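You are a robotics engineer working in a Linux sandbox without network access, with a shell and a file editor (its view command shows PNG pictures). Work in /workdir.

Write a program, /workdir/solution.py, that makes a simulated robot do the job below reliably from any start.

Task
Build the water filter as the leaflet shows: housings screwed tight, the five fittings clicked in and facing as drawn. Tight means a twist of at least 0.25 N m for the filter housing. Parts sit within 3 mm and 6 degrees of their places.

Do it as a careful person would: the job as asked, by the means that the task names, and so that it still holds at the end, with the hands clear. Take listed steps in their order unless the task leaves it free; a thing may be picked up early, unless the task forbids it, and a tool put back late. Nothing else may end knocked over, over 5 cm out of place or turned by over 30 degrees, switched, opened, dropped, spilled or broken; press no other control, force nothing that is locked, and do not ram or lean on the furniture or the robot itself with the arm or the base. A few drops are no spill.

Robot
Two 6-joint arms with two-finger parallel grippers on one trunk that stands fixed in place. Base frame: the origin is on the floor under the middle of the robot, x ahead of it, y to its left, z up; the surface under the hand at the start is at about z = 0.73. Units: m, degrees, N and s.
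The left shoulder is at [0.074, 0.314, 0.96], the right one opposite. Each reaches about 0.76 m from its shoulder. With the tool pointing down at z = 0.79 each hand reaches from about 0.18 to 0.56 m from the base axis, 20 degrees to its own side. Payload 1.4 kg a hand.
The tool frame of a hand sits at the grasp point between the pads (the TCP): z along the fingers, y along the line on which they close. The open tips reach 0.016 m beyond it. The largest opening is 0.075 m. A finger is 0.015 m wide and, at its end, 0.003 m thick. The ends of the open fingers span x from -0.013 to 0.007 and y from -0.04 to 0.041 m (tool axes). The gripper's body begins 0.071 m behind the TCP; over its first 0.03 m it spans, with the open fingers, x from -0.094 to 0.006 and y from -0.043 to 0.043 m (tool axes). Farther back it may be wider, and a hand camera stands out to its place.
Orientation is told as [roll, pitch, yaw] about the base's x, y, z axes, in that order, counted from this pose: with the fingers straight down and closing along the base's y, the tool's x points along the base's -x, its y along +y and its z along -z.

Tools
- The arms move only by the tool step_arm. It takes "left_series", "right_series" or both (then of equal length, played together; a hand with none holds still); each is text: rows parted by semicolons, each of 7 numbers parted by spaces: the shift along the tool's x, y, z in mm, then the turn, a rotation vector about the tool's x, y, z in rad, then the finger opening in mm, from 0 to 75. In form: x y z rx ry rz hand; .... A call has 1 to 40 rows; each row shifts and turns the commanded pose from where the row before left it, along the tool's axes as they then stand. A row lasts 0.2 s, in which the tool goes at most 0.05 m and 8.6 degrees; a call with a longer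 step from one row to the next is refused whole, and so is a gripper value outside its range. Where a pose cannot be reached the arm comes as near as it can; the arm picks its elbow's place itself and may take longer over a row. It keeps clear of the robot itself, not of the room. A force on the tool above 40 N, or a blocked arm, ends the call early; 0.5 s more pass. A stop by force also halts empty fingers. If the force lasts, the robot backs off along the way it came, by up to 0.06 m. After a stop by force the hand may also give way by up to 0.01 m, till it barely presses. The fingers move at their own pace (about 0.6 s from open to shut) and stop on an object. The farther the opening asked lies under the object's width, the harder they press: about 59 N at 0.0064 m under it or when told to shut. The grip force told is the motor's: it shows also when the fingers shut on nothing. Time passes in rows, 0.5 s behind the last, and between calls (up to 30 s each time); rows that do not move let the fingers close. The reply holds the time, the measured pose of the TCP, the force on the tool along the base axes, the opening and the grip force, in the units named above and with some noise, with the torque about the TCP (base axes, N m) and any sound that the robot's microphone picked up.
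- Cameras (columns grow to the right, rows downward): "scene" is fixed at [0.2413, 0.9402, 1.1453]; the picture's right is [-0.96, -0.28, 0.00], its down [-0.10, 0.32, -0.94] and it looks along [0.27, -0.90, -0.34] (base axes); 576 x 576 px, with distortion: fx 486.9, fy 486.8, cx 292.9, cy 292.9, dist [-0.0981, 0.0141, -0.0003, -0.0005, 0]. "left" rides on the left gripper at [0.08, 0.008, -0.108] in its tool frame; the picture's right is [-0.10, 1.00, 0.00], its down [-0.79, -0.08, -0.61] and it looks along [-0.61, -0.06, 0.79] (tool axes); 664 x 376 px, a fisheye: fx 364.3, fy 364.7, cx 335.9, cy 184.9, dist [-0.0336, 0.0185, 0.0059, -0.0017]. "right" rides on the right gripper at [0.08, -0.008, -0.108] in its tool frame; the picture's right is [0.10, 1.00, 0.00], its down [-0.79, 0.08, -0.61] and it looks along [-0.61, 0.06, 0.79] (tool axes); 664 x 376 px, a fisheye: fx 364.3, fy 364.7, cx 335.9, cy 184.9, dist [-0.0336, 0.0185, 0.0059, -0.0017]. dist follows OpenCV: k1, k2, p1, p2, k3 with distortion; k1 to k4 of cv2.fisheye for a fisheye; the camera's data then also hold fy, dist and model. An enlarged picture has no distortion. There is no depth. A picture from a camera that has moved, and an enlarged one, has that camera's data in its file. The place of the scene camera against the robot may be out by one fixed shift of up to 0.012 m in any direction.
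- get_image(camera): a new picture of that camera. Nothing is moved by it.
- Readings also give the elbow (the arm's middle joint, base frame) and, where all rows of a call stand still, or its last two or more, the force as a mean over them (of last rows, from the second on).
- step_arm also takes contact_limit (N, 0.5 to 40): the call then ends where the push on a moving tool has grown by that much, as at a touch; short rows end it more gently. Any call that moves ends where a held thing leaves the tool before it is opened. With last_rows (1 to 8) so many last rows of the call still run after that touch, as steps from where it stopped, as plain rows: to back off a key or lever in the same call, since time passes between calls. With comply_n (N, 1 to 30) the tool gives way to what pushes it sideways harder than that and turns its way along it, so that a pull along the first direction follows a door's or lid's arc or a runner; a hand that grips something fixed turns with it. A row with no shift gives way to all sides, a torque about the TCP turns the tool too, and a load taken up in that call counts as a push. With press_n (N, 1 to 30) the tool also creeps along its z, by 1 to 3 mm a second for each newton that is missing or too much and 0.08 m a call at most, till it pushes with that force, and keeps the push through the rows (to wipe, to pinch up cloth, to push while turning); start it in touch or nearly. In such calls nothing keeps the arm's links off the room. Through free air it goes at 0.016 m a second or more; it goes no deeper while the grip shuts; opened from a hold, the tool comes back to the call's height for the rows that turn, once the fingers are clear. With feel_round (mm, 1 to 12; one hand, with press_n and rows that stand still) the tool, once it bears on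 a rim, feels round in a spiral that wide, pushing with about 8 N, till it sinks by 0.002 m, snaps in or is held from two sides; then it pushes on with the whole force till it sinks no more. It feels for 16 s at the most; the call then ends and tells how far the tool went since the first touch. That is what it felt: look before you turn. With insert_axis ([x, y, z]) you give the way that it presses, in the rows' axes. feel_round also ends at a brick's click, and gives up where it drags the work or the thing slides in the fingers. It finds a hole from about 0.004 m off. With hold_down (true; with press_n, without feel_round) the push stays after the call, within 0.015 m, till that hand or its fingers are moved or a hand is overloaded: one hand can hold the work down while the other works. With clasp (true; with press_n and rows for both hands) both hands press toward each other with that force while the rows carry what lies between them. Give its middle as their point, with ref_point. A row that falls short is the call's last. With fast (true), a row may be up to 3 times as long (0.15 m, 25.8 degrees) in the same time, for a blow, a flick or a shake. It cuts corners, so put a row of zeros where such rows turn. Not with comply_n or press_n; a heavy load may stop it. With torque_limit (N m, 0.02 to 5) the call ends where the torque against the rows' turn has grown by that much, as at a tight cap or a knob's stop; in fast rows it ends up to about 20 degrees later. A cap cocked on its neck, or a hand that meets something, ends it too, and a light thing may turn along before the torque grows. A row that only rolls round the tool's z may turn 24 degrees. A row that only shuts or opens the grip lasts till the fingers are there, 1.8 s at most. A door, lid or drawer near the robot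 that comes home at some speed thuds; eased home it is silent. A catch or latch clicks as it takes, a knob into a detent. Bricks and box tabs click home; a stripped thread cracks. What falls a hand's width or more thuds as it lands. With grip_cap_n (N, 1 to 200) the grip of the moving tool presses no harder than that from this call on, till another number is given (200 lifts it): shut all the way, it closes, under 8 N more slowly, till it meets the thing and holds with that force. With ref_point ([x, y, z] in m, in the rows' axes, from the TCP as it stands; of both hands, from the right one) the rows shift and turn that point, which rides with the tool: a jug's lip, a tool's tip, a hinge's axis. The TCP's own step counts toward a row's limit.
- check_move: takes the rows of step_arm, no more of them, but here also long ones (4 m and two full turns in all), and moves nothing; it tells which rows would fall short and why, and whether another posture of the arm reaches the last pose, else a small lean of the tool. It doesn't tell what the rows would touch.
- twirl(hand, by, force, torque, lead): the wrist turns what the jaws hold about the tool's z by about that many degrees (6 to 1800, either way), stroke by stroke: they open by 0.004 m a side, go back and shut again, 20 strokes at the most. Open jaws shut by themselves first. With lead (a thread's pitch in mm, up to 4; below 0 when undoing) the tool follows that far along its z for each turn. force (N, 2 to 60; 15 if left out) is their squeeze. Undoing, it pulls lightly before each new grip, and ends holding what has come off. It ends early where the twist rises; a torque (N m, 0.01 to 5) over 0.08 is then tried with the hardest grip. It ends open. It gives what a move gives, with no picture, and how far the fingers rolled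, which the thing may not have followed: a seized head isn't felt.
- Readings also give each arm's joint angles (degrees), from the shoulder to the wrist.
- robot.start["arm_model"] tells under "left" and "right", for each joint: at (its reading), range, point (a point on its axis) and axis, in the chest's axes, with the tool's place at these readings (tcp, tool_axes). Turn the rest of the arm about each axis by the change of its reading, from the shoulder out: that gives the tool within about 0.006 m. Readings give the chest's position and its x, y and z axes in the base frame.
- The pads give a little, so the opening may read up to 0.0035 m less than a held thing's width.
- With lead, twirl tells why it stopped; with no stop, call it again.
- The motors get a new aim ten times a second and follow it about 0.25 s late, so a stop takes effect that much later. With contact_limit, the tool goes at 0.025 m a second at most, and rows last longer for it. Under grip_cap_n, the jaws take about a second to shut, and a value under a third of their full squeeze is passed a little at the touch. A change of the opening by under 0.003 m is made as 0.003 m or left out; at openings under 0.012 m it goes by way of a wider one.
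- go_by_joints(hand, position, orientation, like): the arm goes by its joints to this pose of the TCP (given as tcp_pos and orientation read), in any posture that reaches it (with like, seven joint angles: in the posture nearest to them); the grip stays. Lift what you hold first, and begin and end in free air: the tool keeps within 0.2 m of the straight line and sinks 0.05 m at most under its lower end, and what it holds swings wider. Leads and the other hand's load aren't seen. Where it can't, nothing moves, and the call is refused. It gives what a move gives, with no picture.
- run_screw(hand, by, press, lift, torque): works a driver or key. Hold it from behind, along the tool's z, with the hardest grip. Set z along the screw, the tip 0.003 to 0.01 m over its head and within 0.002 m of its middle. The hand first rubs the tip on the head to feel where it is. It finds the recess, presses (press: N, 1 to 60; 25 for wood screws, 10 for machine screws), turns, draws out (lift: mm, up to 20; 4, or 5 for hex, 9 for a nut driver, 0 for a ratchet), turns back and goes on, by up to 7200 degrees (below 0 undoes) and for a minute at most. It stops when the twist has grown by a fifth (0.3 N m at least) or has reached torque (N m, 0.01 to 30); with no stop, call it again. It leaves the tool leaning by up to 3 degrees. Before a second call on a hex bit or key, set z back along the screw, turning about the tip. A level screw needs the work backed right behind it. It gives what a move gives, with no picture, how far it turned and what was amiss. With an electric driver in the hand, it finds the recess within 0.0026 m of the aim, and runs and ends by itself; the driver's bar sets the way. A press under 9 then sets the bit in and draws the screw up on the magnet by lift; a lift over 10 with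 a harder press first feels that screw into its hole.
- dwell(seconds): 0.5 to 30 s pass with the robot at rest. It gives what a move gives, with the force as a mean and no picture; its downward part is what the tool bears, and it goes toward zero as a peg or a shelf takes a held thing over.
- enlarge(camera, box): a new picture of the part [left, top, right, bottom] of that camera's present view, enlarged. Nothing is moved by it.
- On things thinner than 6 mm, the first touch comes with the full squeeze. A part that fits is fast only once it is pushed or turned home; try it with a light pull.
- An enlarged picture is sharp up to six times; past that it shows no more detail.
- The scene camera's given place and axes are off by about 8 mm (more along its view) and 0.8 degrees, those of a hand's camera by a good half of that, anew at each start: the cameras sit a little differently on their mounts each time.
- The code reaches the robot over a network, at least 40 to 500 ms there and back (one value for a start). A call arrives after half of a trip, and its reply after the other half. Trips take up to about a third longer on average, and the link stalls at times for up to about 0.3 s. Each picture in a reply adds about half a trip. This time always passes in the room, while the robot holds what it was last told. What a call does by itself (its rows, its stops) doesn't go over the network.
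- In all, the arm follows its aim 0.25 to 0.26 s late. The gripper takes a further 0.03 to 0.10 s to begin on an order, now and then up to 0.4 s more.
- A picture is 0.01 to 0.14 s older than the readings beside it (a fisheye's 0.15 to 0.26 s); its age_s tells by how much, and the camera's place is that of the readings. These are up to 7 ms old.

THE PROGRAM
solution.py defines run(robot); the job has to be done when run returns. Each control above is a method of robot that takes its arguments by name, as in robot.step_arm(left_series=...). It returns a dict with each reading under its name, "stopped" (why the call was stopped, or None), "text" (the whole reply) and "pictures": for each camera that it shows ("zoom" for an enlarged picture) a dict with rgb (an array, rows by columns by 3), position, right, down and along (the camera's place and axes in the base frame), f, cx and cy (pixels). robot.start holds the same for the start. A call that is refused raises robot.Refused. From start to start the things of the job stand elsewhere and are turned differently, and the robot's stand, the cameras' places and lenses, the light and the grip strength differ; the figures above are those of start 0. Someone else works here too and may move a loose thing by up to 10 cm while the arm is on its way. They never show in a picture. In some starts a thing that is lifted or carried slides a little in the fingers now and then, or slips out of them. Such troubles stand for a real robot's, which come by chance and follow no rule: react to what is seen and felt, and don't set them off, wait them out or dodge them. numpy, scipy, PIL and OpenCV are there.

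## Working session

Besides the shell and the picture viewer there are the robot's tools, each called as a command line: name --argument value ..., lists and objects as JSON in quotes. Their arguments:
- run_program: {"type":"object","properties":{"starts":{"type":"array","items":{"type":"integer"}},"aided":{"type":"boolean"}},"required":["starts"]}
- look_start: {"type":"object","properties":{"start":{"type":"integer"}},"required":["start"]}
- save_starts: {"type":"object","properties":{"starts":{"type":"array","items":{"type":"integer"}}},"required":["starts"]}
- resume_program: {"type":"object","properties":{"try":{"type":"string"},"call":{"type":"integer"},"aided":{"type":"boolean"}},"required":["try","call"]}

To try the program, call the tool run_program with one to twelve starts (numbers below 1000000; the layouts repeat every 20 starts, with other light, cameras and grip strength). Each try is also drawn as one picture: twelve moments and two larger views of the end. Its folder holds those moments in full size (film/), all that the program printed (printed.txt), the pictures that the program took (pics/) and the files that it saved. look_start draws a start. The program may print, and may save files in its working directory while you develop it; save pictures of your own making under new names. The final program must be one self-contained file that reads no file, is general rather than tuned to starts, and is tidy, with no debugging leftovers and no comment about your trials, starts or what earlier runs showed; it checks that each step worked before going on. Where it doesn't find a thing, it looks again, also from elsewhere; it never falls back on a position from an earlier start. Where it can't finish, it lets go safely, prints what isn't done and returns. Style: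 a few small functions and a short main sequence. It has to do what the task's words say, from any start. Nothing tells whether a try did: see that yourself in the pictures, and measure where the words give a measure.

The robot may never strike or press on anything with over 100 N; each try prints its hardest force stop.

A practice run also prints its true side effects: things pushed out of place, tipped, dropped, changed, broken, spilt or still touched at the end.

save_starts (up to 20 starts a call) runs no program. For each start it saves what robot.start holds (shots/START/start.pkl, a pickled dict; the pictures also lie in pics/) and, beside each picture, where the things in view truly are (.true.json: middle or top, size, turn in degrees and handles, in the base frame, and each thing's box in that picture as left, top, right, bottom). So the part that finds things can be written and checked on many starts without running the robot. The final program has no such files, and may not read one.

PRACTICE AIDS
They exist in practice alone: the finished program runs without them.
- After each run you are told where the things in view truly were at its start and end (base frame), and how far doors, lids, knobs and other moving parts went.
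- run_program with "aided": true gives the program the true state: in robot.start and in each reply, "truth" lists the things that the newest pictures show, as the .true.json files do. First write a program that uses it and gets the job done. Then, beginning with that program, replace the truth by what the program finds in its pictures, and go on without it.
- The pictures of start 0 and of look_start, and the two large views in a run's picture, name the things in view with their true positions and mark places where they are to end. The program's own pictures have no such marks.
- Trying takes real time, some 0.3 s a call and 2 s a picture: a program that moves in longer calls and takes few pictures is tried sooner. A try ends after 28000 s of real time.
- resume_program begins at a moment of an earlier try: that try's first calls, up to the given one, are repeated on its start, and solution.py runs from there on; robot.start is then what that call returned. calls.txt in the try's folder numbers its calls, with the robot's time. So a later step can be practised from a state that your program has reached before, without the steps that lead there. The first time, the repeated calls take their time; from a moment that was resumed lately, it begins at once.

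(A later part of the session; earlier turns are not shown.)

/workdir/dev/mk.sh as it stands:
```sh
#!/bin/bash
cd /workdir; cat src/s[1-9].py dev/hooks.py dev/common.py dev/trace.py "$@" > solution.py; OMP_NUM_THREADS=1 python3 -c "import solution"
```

run_program --starts '[87,88,89,90,91,92,93,94,95,96,97,98]'

```text
start 87: the program ran to its end; ended at 2080 s after 854 calls; force stops 0; side effects: none; picture: runs/056_start87/film.png
truly, at the start (base frame, m): sealing ring middle [0.395, 0.267, 0.755], turned -90.0 degrees; sediment cartridge middle [0.595, 0.345, 0.796], turned -90.0 degrees; centring cap middle [0.495, 0.265, 0.752], turned -90.0 degrees; sealing ring middle [0.395, 0.345, 0.755], turned -90.0 degrees; carbon cartridge middle [0.595, 0.425, 0.796], turned -90.0 degrees; centring cap middle [0.495, 0.345, 0.752], turned -90.0 degrees; sealing ring middle [0.395, 0.423, 0.755], turned -90.0 degrees; resin cartridge middle [0.595, 0.265, 0.796], turned -90.0 degrees; centring cap middle [0.495, 0.425, 0.752], turned -90.0 degrees; top brace middle [0.38, 0.055, 0.751], turned -90.0 degrees; filter housing middle [0.595, -0.155, 0.811], turned -90.0 degrees; filter housing middle [0.595, -0.24, 0.811], turned -90.0 degrees; filter housing middle [0.595, -0.325, 0.811], turned -90.0 degrees; inlet elbow middle [0.385, -0.32, 0.77], turned -90.0 degrees; pressure gauge middle [0.385, -0.265, 0.766], turned -90.0 degrees; drain stopper middle [0.385, -0.14, 0.763], turned -90.0 degrees
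truly, at the end (base frame, m): sealing ring middle [0.568, 0.14, 0.777], turned -125.0 degrees; sealing ring middle [0.567, 0.055, 0.777], turned -123.0 degrees; sealing ring middle [0.567, -0.03, 0.777], turned -141.0 degrees; top brace middle [0.567, 0.054, 0.904], turned -90.0 degrees; filter housing middle [0.567, 0.055, 0.846], turned -10.0 degrees; filter housing middle [0.567, -0.03, 0.846], turned -98.0 degrees; filter housing middle [0.567, 0.14, 0.846], turned -40.0 degrees; inlet elbow middle [0.488, 0.187, 0.784], turned -91.0 degrees; pressure gauge middle [0.487, 0.115, 0.78], turned -90.0 degrees; drain stopper middle [0.487, 0.055, 0.777], turned -91.0 degrees; valve knob middle [0.487, -0.005, 0.78], turned -90.0 degrees; swan-neck spout middle [0.486, -0.096, 0.84], turned -91.0 degrees
The filter is built.

start 88: the program ran to its end; ended at 2636 s after 960 calls; force stops 0; side effects: none; picture: runs/056_start88/film.png
truly, at the start (base frame, m): sealing ring middle [0.395, 0.267, 0.755], turned -90.0 degrees; sediment cartridge middle [0.595, 0.345, 0.796], turned -90.0 degrees; centring cap middle [0.495, 0.265, 0.752], turned -90.0 degrees; sealing ring middle [0.395, 0.345, 0.755], turned -90.0 degrees; carbon cartridge middle [0.595, 0.425, 0.796], turned -90.0 degrees; centring cap middle [0.495, 0.345, 0.752], turned -90.0 degrees; sealing ring middle [0.395, 0.423, 0.755], turned -90.0 degrees; resin cartridge middle [0.595, 0.265, 0.796], turned -90.0 degrees; centring cap middle [0.495, 0.425, 0.752], turned -90.0 degrees; top brace middle [0.38, 0.055, 0.751], turned -90.0 degrees; filter housing middle [0.595, -0.155, 0.811], turned -90.0 degrees; filter housing middle [0.595, -0.24, 0.811], turned -90.0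 degrees; filter housing middle [0.595, -0.325, 0.811], turned -90.0 degrees; inlet elbow middle [0.385, -0.32, 0.77], turned -90.0 degrees; pressure gauge middle [0.385, -0.265, 0.766], turned -90.0 degrees; drain stopper middle [0.385, -0.14, 0.763], turned -90.0 degrees
truly, at the end (base frame, m): sealing ring middle [0.568, 0.14, 0.777], turned -127.0 degrees; sealing ring middle [0.566, 0.055, 0.777], turned -123.0 degrees; sealing ring middle [0.565, -0.03, 0.777], turned -153.0 degrees; top brace middle [0.566, 0.054, 0.904], turned -91.0 degrees; filter housing middle [0.566, 0.055, 0.846], turned -11.0 degrees; filter housing middle [0.564, -0.03, 0.846], turned -100.0 degrees; filter housing middle [0.567, 0.14, 0.846], turned -40.0 degrees; inlet elbow middle [0.488, 0.188, 0.784], turned -90.0 degrees; pressure gauge middle [0.487, 0.116, 0.78], turned -91.0 degrees; drain stopper middle [0.486, 0.056, 0.777], turned -91.0 degrees; valve knob middle [0.485, -0.004, 0.78], turned -91.0 degrees; swan-neck spout middle [0.484, -0.096, 0.84], turned -90.0 degrees
Trying again: the left arm was held up (stopped in row 4 (left hand): the held thing left the tool; the commanded pose is now the measured one).
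The filter is built.

start 89: the program ran to its end; ended at 2628 s after 1135 calls; force stops 0; side effects: none; picture: runs/056_start89/film.png
truly, at the start (base frame, m): sealing ring middle [0.395, 0.267, 0.755], turned -90.0 degrees; sediment cartridge middle [0.595, 0.345, 0.796], turned -90.0 degrees; centring cap middle [0.495, 0.265, 0.752], turned -90.0 degrees; sealing ring middle [0.395, 0.345, 0.755], turned -90.0 degrees; carbon cartridge middle [0.595, 0.425, 0.796], turned -90.0 degrees; centring cap middle [0.495, 0.345, 0.752], turned -90.0 degrees; sealing ring middle [0.395, 0.423, 0.755], turned -90.0 degrees; resin cartridge middle [0.595, 0.265, 0.796], turned -90.0 degrees; centring cap middle [0.495, 0.425, 0.752], turned -90.0 degrees; top brace middle [0.38, 0.055, 0.751], turned -90.0 degrees; filter housing middle [0.595, -0.155, 0.811], turned -90.0 degrees; filter housing middle [0.595, -0.24, 0.811], turned -90.0 degrees; filter housing middle [0.595, -0.325, 0.811], turned -90.0 degrees; inlet elbow middle [0.385, -0.32, 0.77], turned -90.0 degrees; pressure gauge middle [0.385, -0.265, 0.766], turned -90.0 degrees; drain stopper middle [0.385, -0.14, 0.763], turned -90.0 degrees
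truly, at the end (base frame, m): sealing ring middle [0.569, 0.14, 0.777], turned -115.0 degrees; sealing ring middle [0.569, 0.056, 0.777], turned -139.0 degrees; sealing ring middle [0.569, -0.029, 0.777], turned -135.0 degrees; top brace middle [0.568, 0.056, 0.904], turned -90.0 degrees; filter housing middle [0.568, 0.056, 0.846], turned -9.0 degrees; filter housing middle [0.568, -0.029, 0.846], turned -98.0 degrees; filter housing middle [0.568, 0.141, 0.846], turned -50.0 degrees; inlet elbow middle [0.489, 0.187, 0.784], turned -92.0 degrees; pressure gauge middle [0.488, 0.116, 0.78], turned -91.0 degrees; drain stopper middle [0.488, 0.056, 0.777], turned -91.0 degrees; valve knob middle [0.488, -0.004, 0.78], turned -90.0 degrees; swan-neck spout middle [0.487, -0.096, 0.84], turned -91.0 degrees
Trying again: the left arm was held up (stopped in row 4 (left hand): the held thing left the tool; the commanded pose is now the measured one).
Trying again: the ring 1 does not go over its collar.
Trying again: the brace does not go down.
Trying again: the brace does not go down.
The filter is built.

start 90: the program ran to its end; ended at 2050 s after 893 calls; force stops 0; side effects: none; picture: runs/056_start90/film.png
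truly, at the start (base frame, m): sealing ring middle [0.395, 0.267, 0.755], turned -90.0 degrees; sediment cartridge middle [0.595, 0.345, 0.796], turned -90.0 degrees; centring cap middle [0.495, 0.265, 0.752], turned -90.0 degrees; sealing ring middle [0.395, 0.345, 0.755], turned -90.0 degrees; carbon cartridge middle [0.595, 0.425, 0.796], turned -90.0 degrees; centring cap middle [0.495, 0.345, 0.752], turned -90.0 degrees; sealing ring middle [0.395, 0.423, 0.755], turned -90.0 degrees; resin cartridge middle [0.595, 0.265, 0.796], turned -90.0 degrees; centring cap middle [0.495, 0.425, 0.752], turned -90.0 degrees; top brace middle [0.38, 0.055, 0.751], turned -90.0 degrees; filter housing middle [0.595, -0.155, 0.811], turned -90.0 degrees; filter housing middle [0.595, -0.24, 0.811], turned -90.0 degrees; filter housing middle [0.595, -0.325, 0.811], turned -90.0 degrees; inlet elbow middle [0.385, -0.32, 0.77], turned -90.0 degrees; pressure gauge middle [0.385, -0.265, 0.766], turned -90.0 degrees; drain stopper middle [0.385, -0.14, 0.763], turned -90.0 degrees
truly, at the end (base frame, m): sealing ring middle [0.568, 0.14, 0.777], turned -126.0 degrees; sealing ring middle [0.567, 0.055, 0.777], turned -122.0 degrees; sealing ring middle [0.566, -0.029, 0.777], turned -143.0 degrees; top brace middle [0.567, 0.055, 0.904], turned -90.0 degrees; filter housing middle [0.567, 0.055, 0.846], turned -9.0 degrees; filter housing middle [0.566, -0.03, 0.846], turned -101.0 degrees; filter housing middle [0.567, 0.14, 0.846], turned -38.0 degrees; inlet elbow middle [0.488, 0.187, 0.784], turned -92.0 degrees; pressure gauge middle [0.487, 0.116, 0.78], turned -90.0 degrees; drain stopper middle [0.487, 0.056, 0.777], turned -90.0 degrees; valve knob middle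 [0.486, -0.004, 0.78], turned -91.0 degrees; swan-neck spout middle [0.485, -0.096, 0.84], turned -91.0 degrees
The filter is built.

start 91: the program ran to its end; ended at 2224 s after 921 calls; force stops 0; side effects: none; picture: runs/056_start91/film.png
truly, at the start (base frame, m): sealing ring middle [0.395, 0.267, 0.755], turned -90.0 degrees; sediment cartridge middle [0.595, 0.345, 0.796], turned -90.0 degrees; centring cap middle [0.495, 0.265, 0.752], turned -90.0 degrees; sealing ring middle [0.395, 0.345, 0.755], turned -90.0 degrees; carbon cartridge middle [0.595, 0.425, 0.796], turned -90.0 degrees; centring cap middle [0.495, 0.345, 0.752], turned -90.0 degrees; sealing ring middle [0.395, 0.423, 0.755], turned -90.0 degrees; resin cartridge middle [0.595, 0.265, 0.796], turned -90.0 degrees; centring cap middle [0.495, 0.425, 0.752], turned -90.0 degrees; top brace middle [0.38, 0.055, 0.751], turned -90.0 degrees; filter housing middle [0.595, -0.155, 0.811], turned -90.0 degrees; filter housing middle [0.595, -0.24, 0.811], turned -90.0 degrees; filter housing middle [0.595, -0.325, 0.811], turned -90.0 degrees; inlet elbow middle [0.385, -0.32, 0.77], turned -90.0 degrees; pressure gauge middle [0.385, -0.265, 0.766], turned -90.0 degrees; drain stopper middle [0.385, -0.14, 0.763], turned -90.0 degrees
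truly, at the end (base frame, m): sealing ring middle [0.568, 0.141, 0.777], turned -121.0 degrees; sealing ring middle [0.568, 0.056, 0.777], turned -121.0 degrees; sealing ring middle [0.567, -0.029, 0.777], turned -140.0 degrees; top brace middle [0.567, 0.055, 0.904], turned -90.0 degrees; filter housing middle [0.567, 0.055, 0.846], turned -33.0 degrees; filter housing middle [0.567, -0.03, 0.846], turned -85.0 degrees; filter housing middle [0.567, 0.14, 0.846], turned -39.0 degrees; inlet elbow middle [0.488, 0.187, 0.784], turned -90.0 degrees; pressure gauge middle [0.487, 0.116, 0.78], turned -90.0 degrees; drain stopper middle [0.487, 0.056, 0.777], turned -91.0 degrees; valve knob middle [0.487, -0.004, 0.78], turned -90.0 degrees; swan-neck spout middle [0.486, -0.096, 0.84], turned -91.0 degrees
Trying again: the cap 2 is not where it was.
The filter is built.

start 92: the program ran to its end; ended at 2203 s after 951 calls; force stops 0; side effects: none; picture: runs/056_start92/film.png
truly, at the start (base frame, m): sealing ring middle [0.395, 0.267, 0.755], turned -90.0 degrees; sediment cartridge middle [0.595, 0.345, 0.796], turned -90.0 degrees; centring cap middle [0.495, 0.265, 0.752], turned -90.0 degrees; sealing ring middle [0.395, 0.345, 0.755], turned -90.0 degrees; carbon cartridge middle [0.595, 0.425, 0.796], turned -90.0 degrees; centring cap middle [0.495, 0.345, 0.752], turned -90.0 degrees; sealing ring middle [0.395, 0.423, 0.755], turned -90.0 degrees; resin cartridge middle [0.595, 0.265, 0.796], turned -90.0 degrees; centring cap middle [0.495, 0.425, 0.752], turned -90.0 degrees; top brace middle [0.38, 0.055, 0.751], turned -90.0 degrees; filter housing middle [0.595, -0.155, 0.811], turned -90.0 degrees; filter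 housing middle [0.595, -0.24, 0.811], turned -90.0 degrees; filter housing middle [0.595, -0.325, 0.811], turned -90.0 degrees; inlet elbow middle [0.385, -0.32, 0.77], turned -90.0 degrees; pressure gauge middle [0.385, -0.265, 0.766], turned -90.0 degrees; drain stopper middle [0.385, -0.14, 0.763], turned -90.0 degrees
truly, at the end (base frame, m): sealing ring middle [0.567, 0.14, 0.777], turned -124.0 degrees; sealing ring middle [0.567, 0.055, 0.777], turned -123.0 degrees; sealing ring middle [0.567, -0.03, 0.777], turned -139.0 degrees; top brace middle [0.567, 0.054, 0.904], turned -90.0 degrees; filter housing middle [0.567, 0.055, 0.846], turned -21.0 degrees; filter housing middle [0.566, -0.03, 0.846], turned -87.0 degrees; filter housing middle [0.567, 0.14, 0.846], turned -39.0 degrees; inlet elbow middle [0.488, 0.187, 0.784], turned -92.0 degrees; pressure gauge middle [0.487, 0.115, 0.78], turned -90.0 degrees; drain stopper middle [0.487, 0.055, 0.777], turned -85.0 degrees; valve knob middle [0.486, -0.005, 0.78], turned -90.0 degrees; swan-neck spout middle [0.486, -0.096, 0.84], turned -90.0 degrees
Trying again: the cap 2 is not where it was.
The filter is built.

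start 93: the program ran to its end; ended at 2330 s after 898 calls; force stops 0; side effects: none; picture: runs/056_start93/film.png
truly, at the start (base frame, m): sealing ring middle [0.395, 0.267, 0.755], turned -90.0 degrees; sediment cartridge middle [0.595, 0.345, 0.796], turned -90.0 degrees; centring cap middle [0.495, 0.265, 0.752], turned -90.0 degrees; sealing ring middle [0.395, 0.345, 0.755], turned -90.0 degrees; carbon cartridge middle [0.595, 0.425, 0.796], turned -90.0 degrees; centring cap middle [0.495, 0.345, 0.752], turned -90.0 degrees; sealing ring middle [0.395, 0.423, 0.755], turned -90.0 degrees; resin cartridge middle [0.595, 0.265, 0.796], turned -90.0 degrees; centring cap middle [0.495, 0.425, 0.752], turned -90.0 degrees; top brace middle [0.38, 0.055, 0.751], turned -90.0 degrees; filter housing middle [0.595, -0.155, 0.811], turned -90.0 degrees; filter housing middle [0.595, -0.24, 0.811], turned -90.0 degrees; filter housing middle [0.595, -0.325, 0.811], turned -90.0 degrees; inlet elbow middle [0.385, -0.32, 0.77], turned -90.0 degrees; pressure gauge middle [0.385, -0.265, 0.766], turned -90.0 degrees; drain stopper middle [0.385, -0.14, 0.763], turned -90.0 degrees
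truly, at the end (base frame, m): sealing ring middle [0.568, 0.14, 0.777], turned -124.0 degrees; sealing ring middle [0.567, 0.055, 0.777], turned -121.0 degrees; sealing ring middle [0.567, -0.03, 0.777], turned -142.0 degrees; top brace middle [0.567, 0.054, 0.904], turned -90.0 degrees; filter housing middle [0.567, 0.055, 0.846], turned -19.0 degrees; filter housing middle [0.566, -0.03, 0.846], turned -92.0 degrees; filter housing middle [0.567, 0.14, 0.846], turned -38.0 degrees; inlet elbow middle [0.488, 0.187, 0.784], turned -91.0 degrees; pressure gauge middle [0.487, 0.115, 0.78], turned -90.0 degrees; drain stopper middle [0.487, 0.055, 0.777], turned -91.0 degrees; valve knob middle [0.486, -0.005, 0.78], turned -90.0 degrees; swan-neck spout middle [0.486, -0.097, 0.84], turned -89.0 degrees
The filter is built.

start 94: the program ran to its end; ended at 2115 s after 871 calls; force stops 0; side effects: none; picture: runs/056_start94/film.png
truly, at the start (base frame, m): sealing ring middle [0.395, 0.267, 0.755], turned -90.0 degrees; sediment cartridge middle [0.595, 0.345, 0.796], turned -90.0 degrees; centring cap middle [0.495, 0.265, 0.752], turned -90.0 degrees; sealing ring middle [0.395, 0.345, 0.755], turned -90.0 degrees; carbon cartridge middle [0.595, 0.425, 0.796], turned -90.0 degrees; centring cap middle [0.495, 0.345, 0.752], turned -90.0 degrees; sealing ring middle [0.395, 0.423, 0.755], turned -90.0 degrees; resin cartridge middle [0.595, 0.265, 0.796], turned -90.0 degrees; centring cap middle [0.495, 0.425, 0.752], turned -90.0 degrees; top brace middle [0.38, 0.055, 0.751], turned -90.0 degrees; filter housing middle [0.595, -0.155, 0.811], turned -90.0 degrees; filter housing middle [0.595, -0.24, 0.811], turned -90.0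 degrees; filter housing middle [0.595, -0.325, 0.811], turned -90.0 degrees; inlet elbow middle [0.385, -0.32, 0.77], turned -90.0 degrees; pressure gauge middle [0.385, -0.265, 0.766], turned -90.0 degrees; drain stopper middle [0.385, -0.14, 0.763], turned -90.0 degrees
truly, at the end (base frame, m): sealing ring middle [0.568, 0.141, 0.777], turned -120.0 degrees; sealing ring middle [0.568, 0.056, 0.777], turned -122.0 degrees; sealing ring middle [0.567, -0.029, 0.777], turned -137.0 degrees; top brace middle [0.567, 0.056, 0.904], turned -90.0 degrees; filter housing middle [0.567, 0.055, 0.846], turned -13.0 degrees; filter housing middle [0.567, -0.03, 0.846], turned -98.0 degrees; filter housing middle [0.568, 0.14, 0.846], turned -39.0 degrees; inlet elbow middle [0.488, 0.187, 0.784], turned -92.0 degrees; pressure gauge middle [0.487, 0.116, 0.78], turned -90.0 degrees; drain stopper middle [0.487, 0.056, 0.777], turned -90.0 degrees; valve knob middle [0.487, -0.004, 0.78], turned -90.0 degrees; swan-neck spout middle [0.487, -0.096, 0.84], turned -90.0 degrees
The filter is built.

start 95: the program ran to its end; ended at 1950 s after 850 calls; force stops 0; side effects: none; picture: runs/056_start95/film.png
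truly, at the start (base frame, m): sealing ring middle [0.395, 0.267, 0.755], turned -90.0 degrees; sediment cartridge middle [0.595, 0.345, 0.796], turned -90.0 degrees; centring cap middle [0.495, 0.265, 0.752], turned -90.0 degrees; sealing ring middle [0.395, 0.345, 0.755], turned -90.0 degrees; carbon cartridge middle [0.595, 0.425, 0.796], turned -90.0 degrees; centring cap middle [0.495, 0.345, 0.752], turned -90.0 degrees; sealing ring middle [0.395, 0.423, 0.755], turned -90.0 degrees; resin cartridge middle [0.595, 0.265, 0.796], turned -90.0 degrees; centring cap middle [0.495, 0.425, 0.752], turned -90.0 degrees; top brace middle [0.38, 0.055, 0.751], turned -90.0 degrees; filter housing middle [0.595, -0.155, 0.811], turned -90.0 degrees; filter housing middle [0.595, -0.24, 0.811], turned -90.0 degrees; filter housing middle [0.595, -0.325, 0.811], turned -90.0 degrees; inlet elbow middle [0.385, -0.32, 0.77], turned -90.0 degrees; pressure gauge middle [0.385, -0.265, 0.766], turned -90.0 degrees; drain stopper middle [0.385, -0.14, 0.763], turned -90.0 degrees
truly, at the end (base frame, m): sealing ring middle [0.568, 0.14, 0.777], turned -119.0 degrees; sealing ring middle [0.567, 0.055, 0.777], turned -123.0 degrees; sealing ring middle [0.566, -0.03, 0.777], turned -144.0 degrees; top brace middle [0.566, 0.054, 0.904], turned -90.0 degrees; filter housing middle [0.566, 0.055, 0.846], turned -22.0 degrees; filter housing middle [0.565, -0.03, 0.846], turned -88.0 degrees; filter housing middle [0.567, 0.14, 0.846], turned -51.0 degrees; inlet elbow middle [0.488, 0.187, 0.784], turned -91.0 degrees; pressure gauge middle [0.487, 0.116, 0.78], turned -90.0 degrees; drain stopper middle [0.486, 0.056, 0.777], turned -91.0 degrees; valve knob middle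 [0.486, -0.004, 0.78], turned -91.0 degrees; swan-neck spout middle [0.485, -0.096, 0.84], turned -91.0 degrees
The filter is built.

start 96: the program ran to its end; ended at 1968 s after 865 calls; force stops 0; side effects: none; picture: runs/056_start96/film.png
truly, at the start (base frame, m): sealing ring middle [0.395, 0.267, 0.755], turned -90.0 degrees; sediment cartridge middle [0.595, 0.345, 0.796], turned -90.0 degrees; centring cap middle [0.495, 0.265, 0.752], turned -90.0 degrees; sealing ring middle [0.395, 0.345, 0.755], turned -90.0 degrees; carbon cartridge middle [0.595, 0.425, 0.796], turned -90.0 degrees; centring cap middle [0.495, 0.345, 0.752], turned -90.0 degrees; sealing ring middle [0.395, 0.423, 0.755], turned -90.0 degrees; resin cartridge middle [0.595, 0.265, 0.796], turned -90.0 degrees; centring cap middle [0.495, 0.425, 0.752], turned -90.0 degrees; top brace middle [0.38, 0.055, 0.751], turned -90.0 degrees; filter housing middle [0.595, -0.155, 0.811], turned -90.0 degrees; filter housing middle [0.595, -0.24, 0.811], turned -90.0 degrees; filter housing middle [0.595, -0.325, 0.811], turned -90.0 degrees; inlet elbow middle [0.385, -0.32, 0.77], turned -90.0 degrees; pressure gauge middle [0.385, -0.265, 0.766], turned -90.0 degrees; drain stopper middle [0.385, -0.14, 0.763], turned -90.0 degrees
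truly, at the end (base frame, m): sealing ring middle [0.568, 0.141, 0.777], turned -113.0 degrees; sealing ring middle [0.568, 0.055, 0.777], turned -134.0 degrees; sealing ring middle [0.567, -0.03, 0.777], turned -134.0 degrees; top brace middle [0.567, 0.054, 0.904], turned -90.0 degrees; filter housing middle [0.567, 0.055, 0.846], turned -9.0 degrees; filter housing middle [0.567, -0.03, 0.846], turned -100.0 degrees; filter housing middle [0.567, 0.14, 0.846], turned -39.0 degrees; inlet elbow middle [0.487, 0.186, 0.784], turned -90.0 degrees; pressure gauge middle [0.487, 0.115, 0.78], turned -90.0 degrees; drain stopper middle [0.487, 0.055, 0.777], turned -91.0 degrees; valve knob middle [0.487, -0.005, 0.78], turned -91.0 degrees; swan-neck spout middle [0.486, -0.097, 0.84], turned -92.0 degrees
The filter is built.

start 97: the program ran to its end; ended at 2337 s after 939 calls; force stops 0; side effects: none; picture: runs/056_start97/film.png
truly, at the start (base frame, m): sealing ring middle [0.395, 0.267, 0.755], turned -90.0 degrees; sediment cartridge middle [0.595, 0.345, 0.796], turned -90.0 degrees; centring cap middle [0.495, 0.265, 0.752], turned -90.0 degrees; sealing ring middle [0.395, 0.345, 0.755], turned -90.0 degrees; carbon cartridge middle [0.595, 0.425, 0.796], turned -90.0 degrees; centring cap middle [0.495, 0.345, 0.752], turned -90.0 degrees; sealing ring middle [0.395, 0.423, 0.755], turned -90.0 degrees; resin cartridge middle [0.595, 0.265, 0.796], turned -90.0 degrees; centring cap middle [0.495, 0.425, 0.752], turned -90.0 degrees; top brace middle [0.38, 0.055, 0.751], turned -90.0 degrees; filter housing middle [0.595, -0.155, 0.811], turned -90.0 degrees; filter housing middle [0.595, -0.24, 0.811], turned -90.0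 degrees; filter housing middle [0.595, -0.325, 0.811], turned -90.0 degrees; inlet elbow middle [0.385, -0.32, 0.77], turned -90.0 degrees; pressure gauge middle [0.385, -0.265, 0.766], turned -90.0 degrees; drain stopper middle [0.385, -0.14, 0.763], turned -90.0 degrees
truly, at the end (base frame, m): sealing ring middle [0.568, 0.14, 0.777], turned -124.0 degrees; sealing ring middle [0.568, 0.055, 0.777], turned -123.0 degrees; sealing ring middle [0.567, -0.03, 0.777], turned -132.0 degrees; top brace middle [0.567, 0.054, 0.904], turned -90.0 degrees; filter housing middle [0.567, 0.055, 0.846], turned -26.0 degrees; filter housing middle [0.567, -0.03, 0.846], turned -99.0 degrees; filter housing middle [0.568, 0.14, 0.846], turned -38.0 degrees; inlet elbow middle [0.488, 0.187, 0.784], turned -92.0 degrees; pressure gauge middle [0.488, 0.116, 0.78], turned -91.0 degrees; drain stopper middle [0.487, 0.056, 0.777], turned -92.0 degrees; valve knob middle [0.487, -0.004, 0.78], turned -90.0 degrees; swan-neck spout middle [0.485, -0.096, 0.84], turned -92.0 degrees
The filter is built.

start 98: the program ran to its end; ended at 2330 s after 887 calls; force stops 0; side effects: none; picture: runs/056_start98/film.png
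truly, at the start (base frame, m): sealing ring middle [0.395, 0.267, 0.755], turned -90.0 degrees; sediment cartridge middle [0.595, 0.345, 0.796], turned -90.0 degrees; centring cap middle [0.495, 0.265, 0.752], turned -90.0 degrees; sealing ring middle [0.395, 0.345, 0.755], turned -90.0 degrees; carbon cartridge middle [0.595, 0.425, 0.796], turned -90.0 degrees; centring cap middle [0.495, 0.345, 0.752], turned -90.0 degrees; sealing ring middle [0.395, 0.423, 0.755], turned -90.0 degrees; resin cartridge middle [0.595, 0.265, 0.796], turned -90.0 degrees; centring cap middle [0.495, 0.425, 0.752], turned -90.0 degrees; top brace middle [0.38, 0.055, 0.751], turned -90.0 degrees; filter housing middle [0.595, -0.155, 0.811], turned -90.0 degrees; filter housing middle [0.595, -0.24, 0.811], turned -90.0 degrees; filter housing middle [0.595, -0.325, 0.811], turned -90.0 degrees; inlet elbow middle [0.385, -0.32, 0.77], turned -90.0 degrees; pressure gauge middle [0.385, -0.265, 0.766], turned -90.0 degrees; drain stopper middle [0.385, -0.14, 0.763], turned -90.0 degrees
truly, at the end (base frame, m): sealing ring middle [0.568, 0.14, 0.777], turned -123.0 degrees; sealing ring middle [0.567, 0.055, 0.777], turned -122.0 degrees; sealing ring middle [0.567, -0.03, 0.777], turned -132.0 degrees; top brace middle [0.567, 0.056, 0.904], turned -90.0 degrees; filter housing middle [0.567, 0.055, 0.846], turned -9.0 degrees; filter housing middle [0.566, -0.03, 0.846], turned -100.0 degrees; filter housing middle [0.567, 0.14, 0.846], turned -38.0 degrees; inlet elbow middle [0.488, 0.187, 0.784], turned -91.0 degrees; pressure gauge middle [0.487, 0.115, 0.78], turned -91.0 degrees; drain stopper middle [0.487, 0.055, 0.777], turned -91.0 degrees; valve knob middle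 [0.486, -0.005, 0.78], turned -90.0 degrees; swan-neck spout middle [0.486, -0.096, 0.84], turned -90.0 degrees
The filter is built.
```

View /workdir/runs/056_start92/film.png

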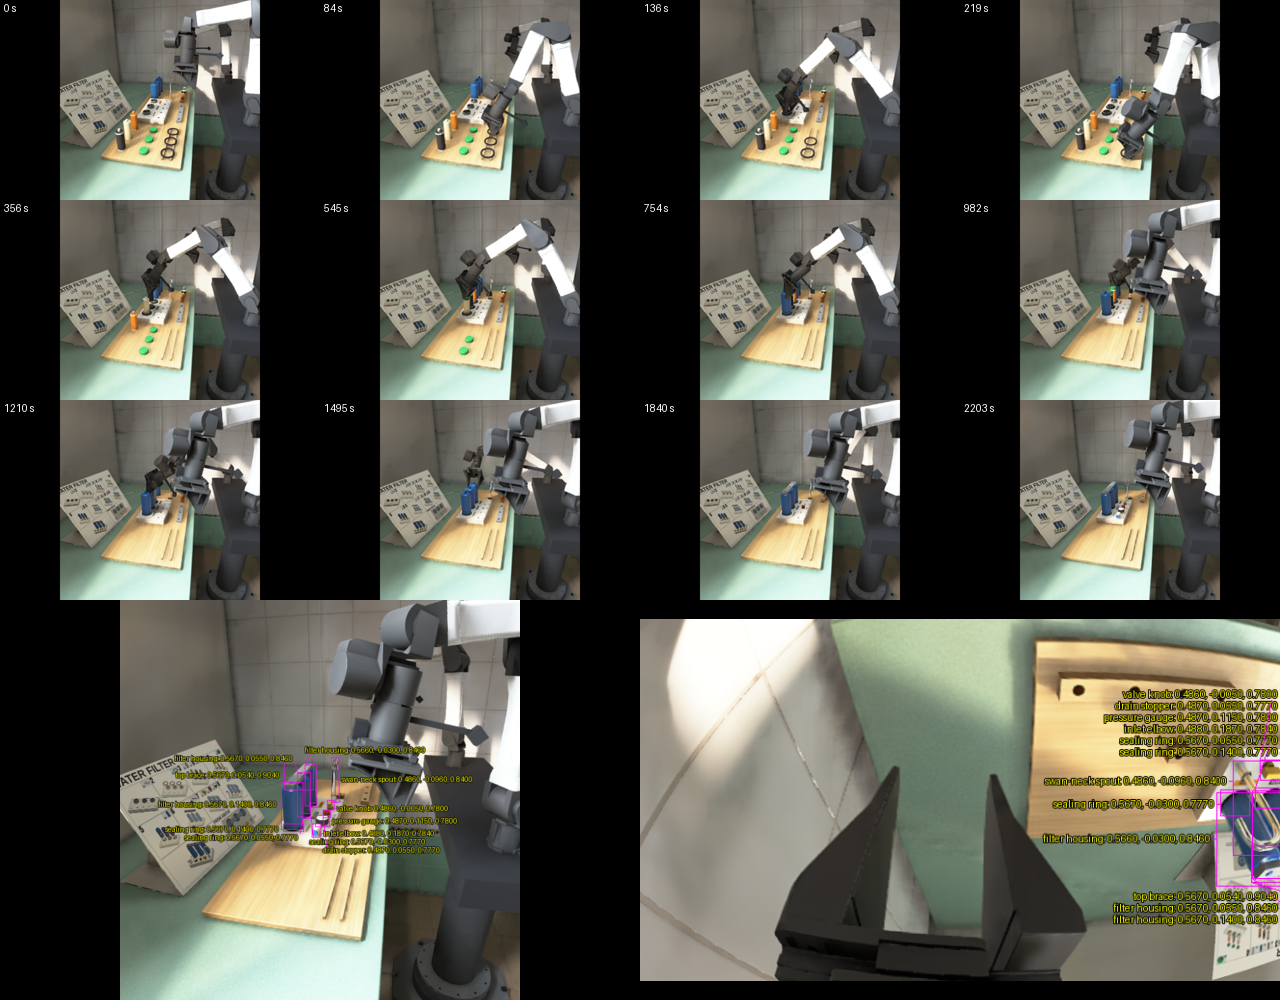

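```bash
cd /workdir; cp solution.py dev/final_056.py; cat runs/05[0-6]_*/printed.txt runs/05[0-5]_*/out.txt 2>/dev/null | grep -h "^Trying again\|^Given up" | sed 's/[0-9]//g' | cut -c1-110 | sort | uniq -c | sort -rn; ls runs/056_start89 runs/056_start89/pics | head -30
```

```text
     11 Trying again: the cap  is not where it was.
      9 Trying again: the left arm was held up (stopped in row  (left hand): the held thing left the tool; the command
      6 Trying again: the ring  is not seated.
      3 Trying again: the valve is not in the fingers.
      3 Trying again: the brace is out of reach.
      3 Trying again: the brace does not go down.
      2 Trying again: the ring  does not go over its collar.
      2 Trying again: the right arm was held up (row  (row : the arm can't take that pose from this posture; short by 
      2 Trying again: the housing  has slid in the fingers.
      2 Given up: the ring  is not seated. Not fitted: ring , ring , ring , sediment cartridge, carbon cartridge, resi
      2 Given up: the brace is out of reach. Not fitted: brace, drain, valve, gauge, elbow, tap.
      1 Trying again: the valve does not go in.
      1 Trying again: the tap is not where it was.
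      1 Trying again: the tap does not face as drawn.
      1 Trying again: the right arm was held up (stopped in row  (right hand): the arm was blocked; the commanded pose
      1 Trying again: the resin cartridge is not where it was.
      1 Trying again: the resin cartridge is not seated.
      1 Trying again: the housing  is not where it was.
      1 Trying again: the housing  is not on its thread.
      1 Trying again: the gauge is not in the fingers.
      1 Trying again: the drain is not in the fingers.
      1 Trying again: the brace is not where it was.
      1 Trying again: the brace is not seated.
      1 Trying again: the brace is not in the fingers.
      1 Trying again: no free way for the left hand.
      1 Given up: the valve is not in the fingers. Not fitted: valve, gauge, elbow, tap.
      1 Given up: not found: resin cartridge. Not fitted: resin cartridge, cap , cap , cap , housing , housing , housi
      1 Given up: not found: housing . Not fitted: housing , housing , housing , brace, drain, valve, gauge, tap, elbo
runs/056_start89:
calls.txt
film
film.png
pics
printed.txt
solution.py

runs/056_start89/pics:
000_left.json
000_left.png
000_right.json
000_right.png
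000_scene.json
000_scene.png
004_left.json
004_left.png
006_left.json
006_left.png
007_left.json
007_left.png
010_left.json
010_left.png
012_left.json
012_left.png
015_left.json
015_left.png
017_left.json
017_left.png
024_right.json
```

```bash
cd /workdir; ls runs/056_start89/pics/*.png | sed 's/.*\///;s/.png//' | awk -F_ '$1>760 && $1<990' | tr '\n' ' '; cat dev/mont.py; head -3 runs/056_start89/calls.txt; grep -v "step_arm$\|get_image$" runs/056_start89/calls.txt | head -20
```

```text
775_right 779_left 781_left 783_left 785_left 787_left 790_right 792_right 794_right 796_right 798_right 801_left 808_left 812_left 813_right 815_left 816_right 839_left 851_left 864_left 871_left 874_left 875_right 877_left 878_right 902_left 910_left 920_left 927_left 930_left 931_right 933_left 934_right 947_left 948_left 949_right 953_left 963_left 966_left 967_right 969_left 970_right 981_left 982_right #!/usr/bin/env python3
import sys
from PIL import Image, ImageDraw
# usage: mont.py out cols scale files...
out,cols,scale=sys.argv[1],int(sys.argv[2]),float(sys.argv[3])
fs=sys.argv[4:]
ims=[Image.open(f).convert('RGB') for f in fs]
ims=[i.resize((int(i.width*scale),int(i.height*scale)),Image.LANCZOS) for i in ims]
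w=max(i.width for i in ims);h=max(i.height for i in ims)
rows=(len(ims)+cols-1)//cols
M=Image.new('RGB',(w*cols,h*rows))
for k,i in enumerate(ims):
    d=ImageDraw.Draw(i); d.text((3,3),fs[k].split('/')[-1],fill=(255,0,255))
    M.paste(i,(w*(k%cols),h*(k//cols)))
M.save(out)
1 0.8 s go_by_joints
2 1.9 s step_arm
3 4.9 s step_arm
1 0.8 s go_by_joints
16 26.3 s go_by_joints
60 144.1 s go_by_joints
```

```bash
cd /workdir/runs/056_start89/pics; python ../../../dev/mont.py /tmp/m.png 3 0.8 801_left.png 808_left.png 812_left.png 813_right.png 815_left.png 816_right.png 839_left.png 851_left.png 871_left.png 877_left.png 878_right.png 902_left.png 933_left.png 934_right.png 947_left.png; sed -n '812,842p' ../calls.txt | tr '\n' ';'
```

```text
812 1922.2 s step_arm;813 1922.4 s get_image;814 1922.6 s get_image;815 1925.6 s step_arm;816 1928.7 s step_arm;817 1931.8 s step_arm;818 1933.2 s step_arm;819 1934.6 s step_arm;820 1936.1 s step_arm;821 1938.1 s step_arm;822 1939.6 s step_arm;823 1941.0 s step_arm;824 1943.7 s step_arm;825 1946.3 s step_arm;826 1947.8 s step_arm;827 1949.2 s step_arm;828 1950.7 s step_arm;829 1953.3 s step_arm;830 1954.8 s step_arm;831 1956.3 s step_arm;832 1957.7 s step_arm;833 1959.2 s step_arm;834 1960.6 s step_arm;835 1962.1 s step_arm;836 1964.5 s step_arm;837 1968.8 s step_arm;838 1969.0 s get_image;839 1972.2 s step_arm;840 1974.9 s step_arm;841 1976.7 s step_arm;842 1978.2 s step_arm;
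```

View /tmp/m.png

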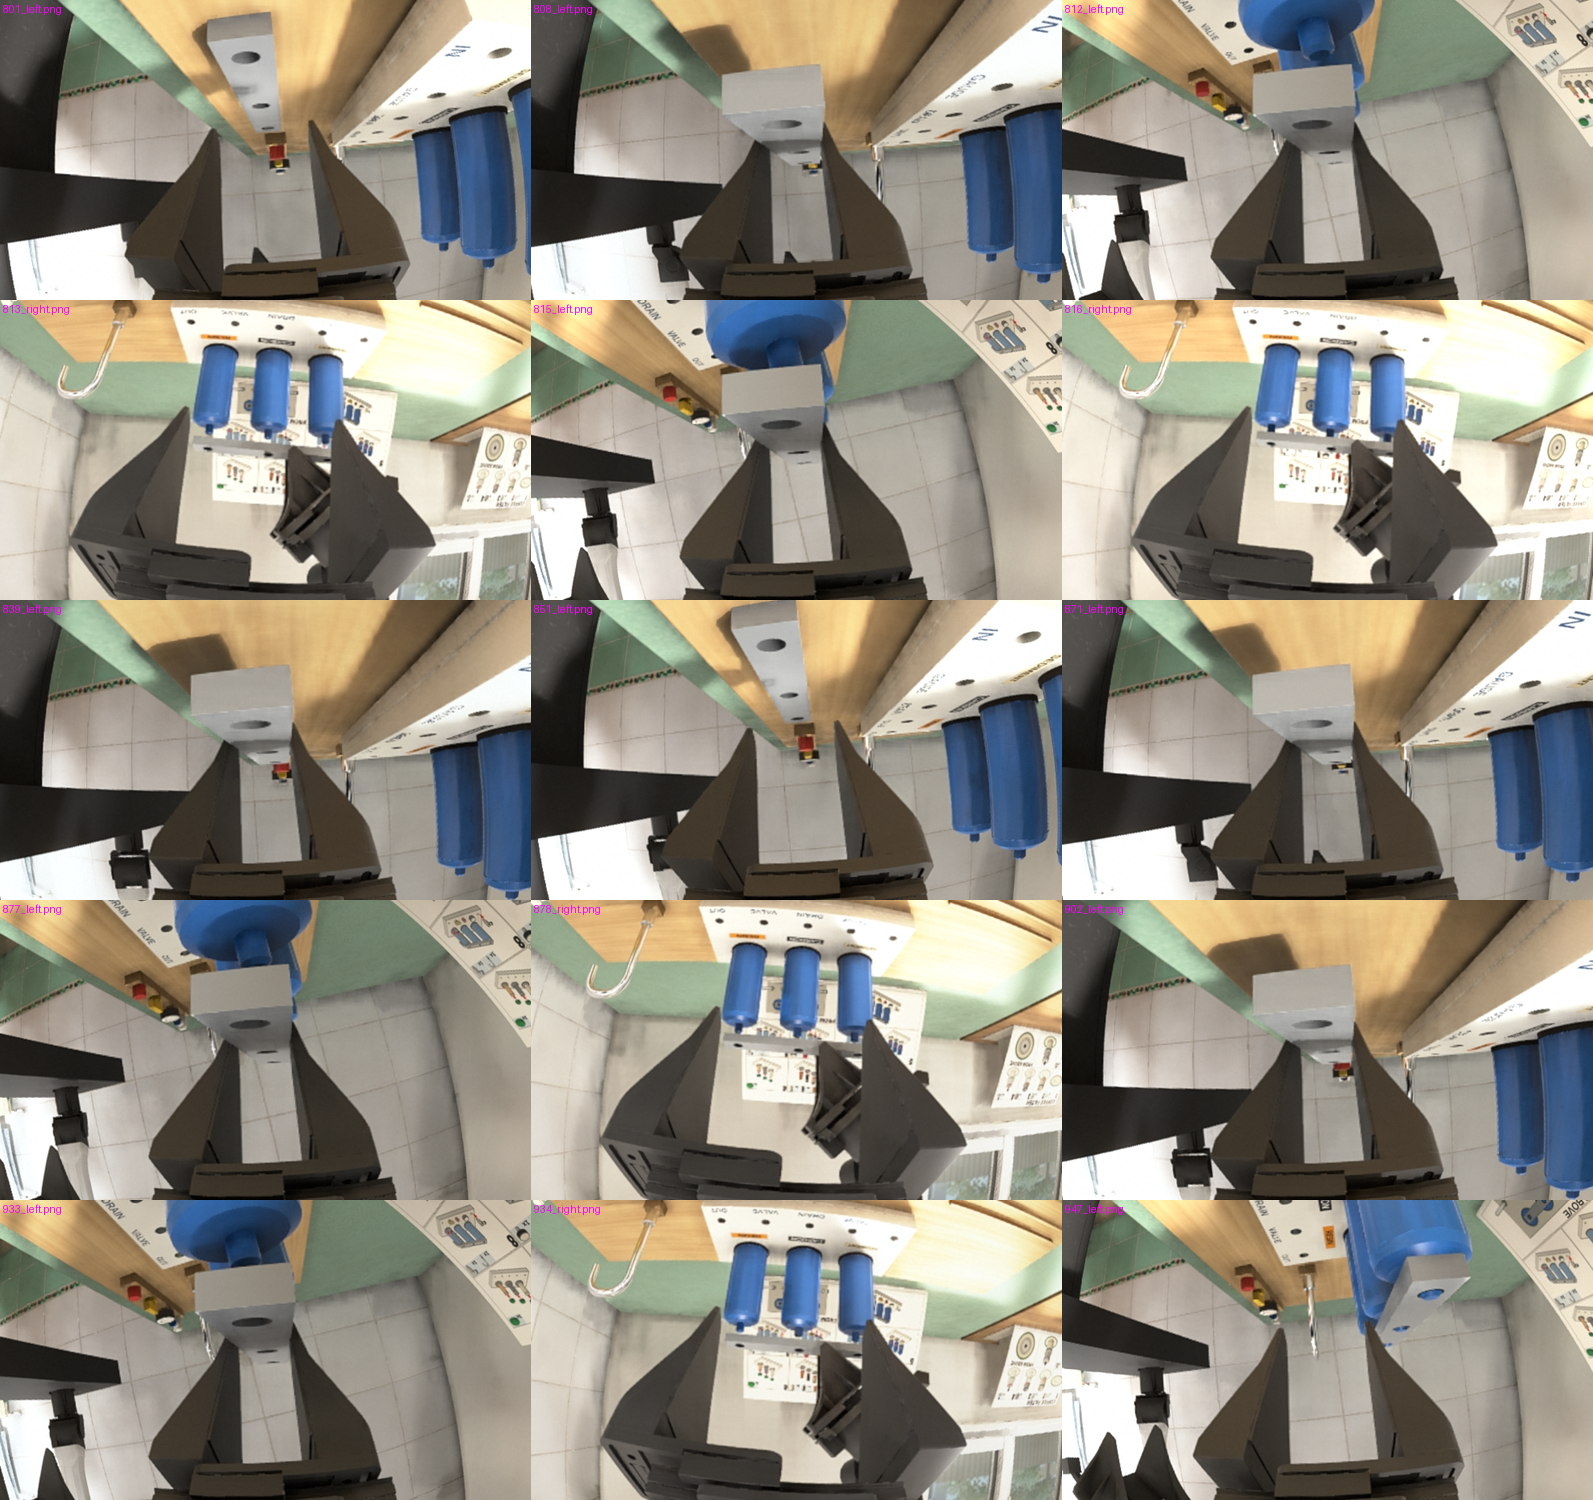

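```bash
cd /workdir; for d in runs/053_* runs/054_*; do echo -n "${d: -2}: "; awk '/^STEP/{f=($2 ~ /fit_brace/)} f' $d/out.txt | awk '/ enter /{printf "E "} /^    rub/{printf "r%s ", $5} /~.*sink/{printf "S%s,%s,%s ", $5,$6,$7} /^    push/{printf "P%s:%s,%s,%s,%s,%s ", $3,$4,$5,$6,$7,$8} /Trying/{printf "TRY "} / leave /{printf "L "}' | tr -d '[]'; echo; done; grep -A16 "STEP fit_brace" runs/054_start75/out.txt | cut -c1-190
```

```text
63: E r-7.5 S-0.4,-1.4,2.5 L 
64: E r-8.0 S0.1,-1.7,2.8 L 
65: E r-8.1 S0.4,0.4,2.5 L 
66: E r-7.9 S-0.2,-1.2,2.8 L 
67: E r-7.4 S-0.1,-0.9,2.5 L 
68: E r-5.4 S-0.6,0.8,2.6 L 
69: E r2.1 r0.9 E r-2.9 S5.8,-0.2,8.2 P-4:7.7,-0.4,5.4,-1.6,-4.8 P-8:10.9,-1.0,6.8,-1.1,-5.4 TRY S-50.7,17.3,6.7 L TRY TRY 
70: E r-8.5 S-0.3,-1.1,3.2 L 
71: E r-8.0 S-0.5,-0.0,2.7 L 
72: TRY TRY E r-7.1 S-0.4,-0.4,3.1 L 
73: E r-8.5 S-1.0,-0.3,2.8 L 
74: E r-7.2 S0.2,0.1,2.6 L 
75: E r-6.4 S-0.2,-0.7,2.8 L 
76: E r0.0 r-0.1 E r-7.6 S-0.9,-1.3,-5.9 L 
77: 
78: E r-6.0 S0.8,1.5,2.5 L 
79: E r-7.1 S-0.5,-0.0,2.8 L 
80: E r-7.1 S0.7,-0.8,2.8 L 
81: E r-6.9 S-0.1,-0.5,3.0 L 
82: 
83: E r-7.2 S-0.6,-1.2,2.3 L 
84: E r-7.8 S0.9,-0.0,2.3 L 
85: E r-5.2 S0.2,1.2,3.0 L 
86: E r-8.3 S-0.4,-0.5,2.6 L 
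STEP fit_brace_brace call 691 t1584 cpu279
HOLD brace left z 17 lean 45 head -90 spin 0 mark -17.0
 694 seize b0.91 [-1.4 -0.0 -1.6] brace 0.99 d[0.1 0.0 -0.1] at[-152.4 -0.7 -29.9 -0.0 0.2 0.2] T-152,0,-24/-90.0/0 w47.6
 700 take b0.97 [0.3 0.6 -1.0] brace 0.96 d[-1.5 -0.2 0.5] at[-156.6 1.2 7.0 0.6 1.1 0.3] T-156,2,13/-90.0/1 w27.1
  eye [-249.9 -17.6 206.0]
 704 bring b0.99 [1.3 2.5 -1.2] [0.1 -0.7 -1.2] brace 0.92 d[-0.0 0.1 0.0] at[33.0 1.2 153.9 0.7 -8.9 0.2] T32,1,159/-90.0/9 0.77 0.90 0.90 w27.1
 707 enter b0.99 [-0.0 0.2 -0.8] [0.1 -0.2 0.2] brace 0.88 d[0.0 -0.0 -0.1] at[33.4 0.2 141.6 0.5 -8.9 0.1] T32,0,147/-90.0/9 0.74 0.94 0.97 w27.1
    rub 709 [-0.3 1.6 -6.4 1.0 -0.2 -0.0]
    ~ 711 sink -90 [-0.2 -0.7 2.8] M -0.03 w27.1
 716 leave b1.00 [0.0 1.7 -1.9] brace 0.95 d[-0.0 -0.1 0.2] at[34.5 -0.1 123.6 -0.1 0.0 0.2] T34,-1,129/-90.0/0 w42.1
STEP start_fitting_drain call 717 t1642 cpu287
HOLD drain right z 19 lean 35 head 10 spin 0 mark -7.9
 720 seize b0.95 [-0.1 0.6 -0.9] drain 0.91 d[0.1 -0.1 0.2] at[-146.3 -195.8 -13.7 -0.1 0.1 0.0] T-148,-195,-12/-90.0/0 w42.0
 727 take b0.95 [0.4 0.4 -0.0] drain 0.68 d[-2.2 0.4 0.9] at[-139.7 -193.2 30.1 1.3 -1.8 -0.0] T-144,-193,32/-91.0/2 w20.6
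  eye [-62.9 178.4 66.4]
 731 bring b0.91 [1.6 -1.5 -0.5] [-1.3 0.4 -1.6] drain 0.80 d[1.6 -0.3 -1.8] at[-48.0 -0.7 41.2 -0.2 0.0 -0.0] T-48,0,43/-91.0/1 w20.6
 734 enter b0.92 [-0.3 0.4 0.2] [0.0 -0.1 0.0] drain 0.71 d[0.0 0.2 -0.2] at[-47.4 0.1 22.9 0.3 0.1 0.4] T-48,0,25/-90.0/1 w20.6
```

```bash
cd /workdir; dev/mk.sh
```

```text
(no output)
```

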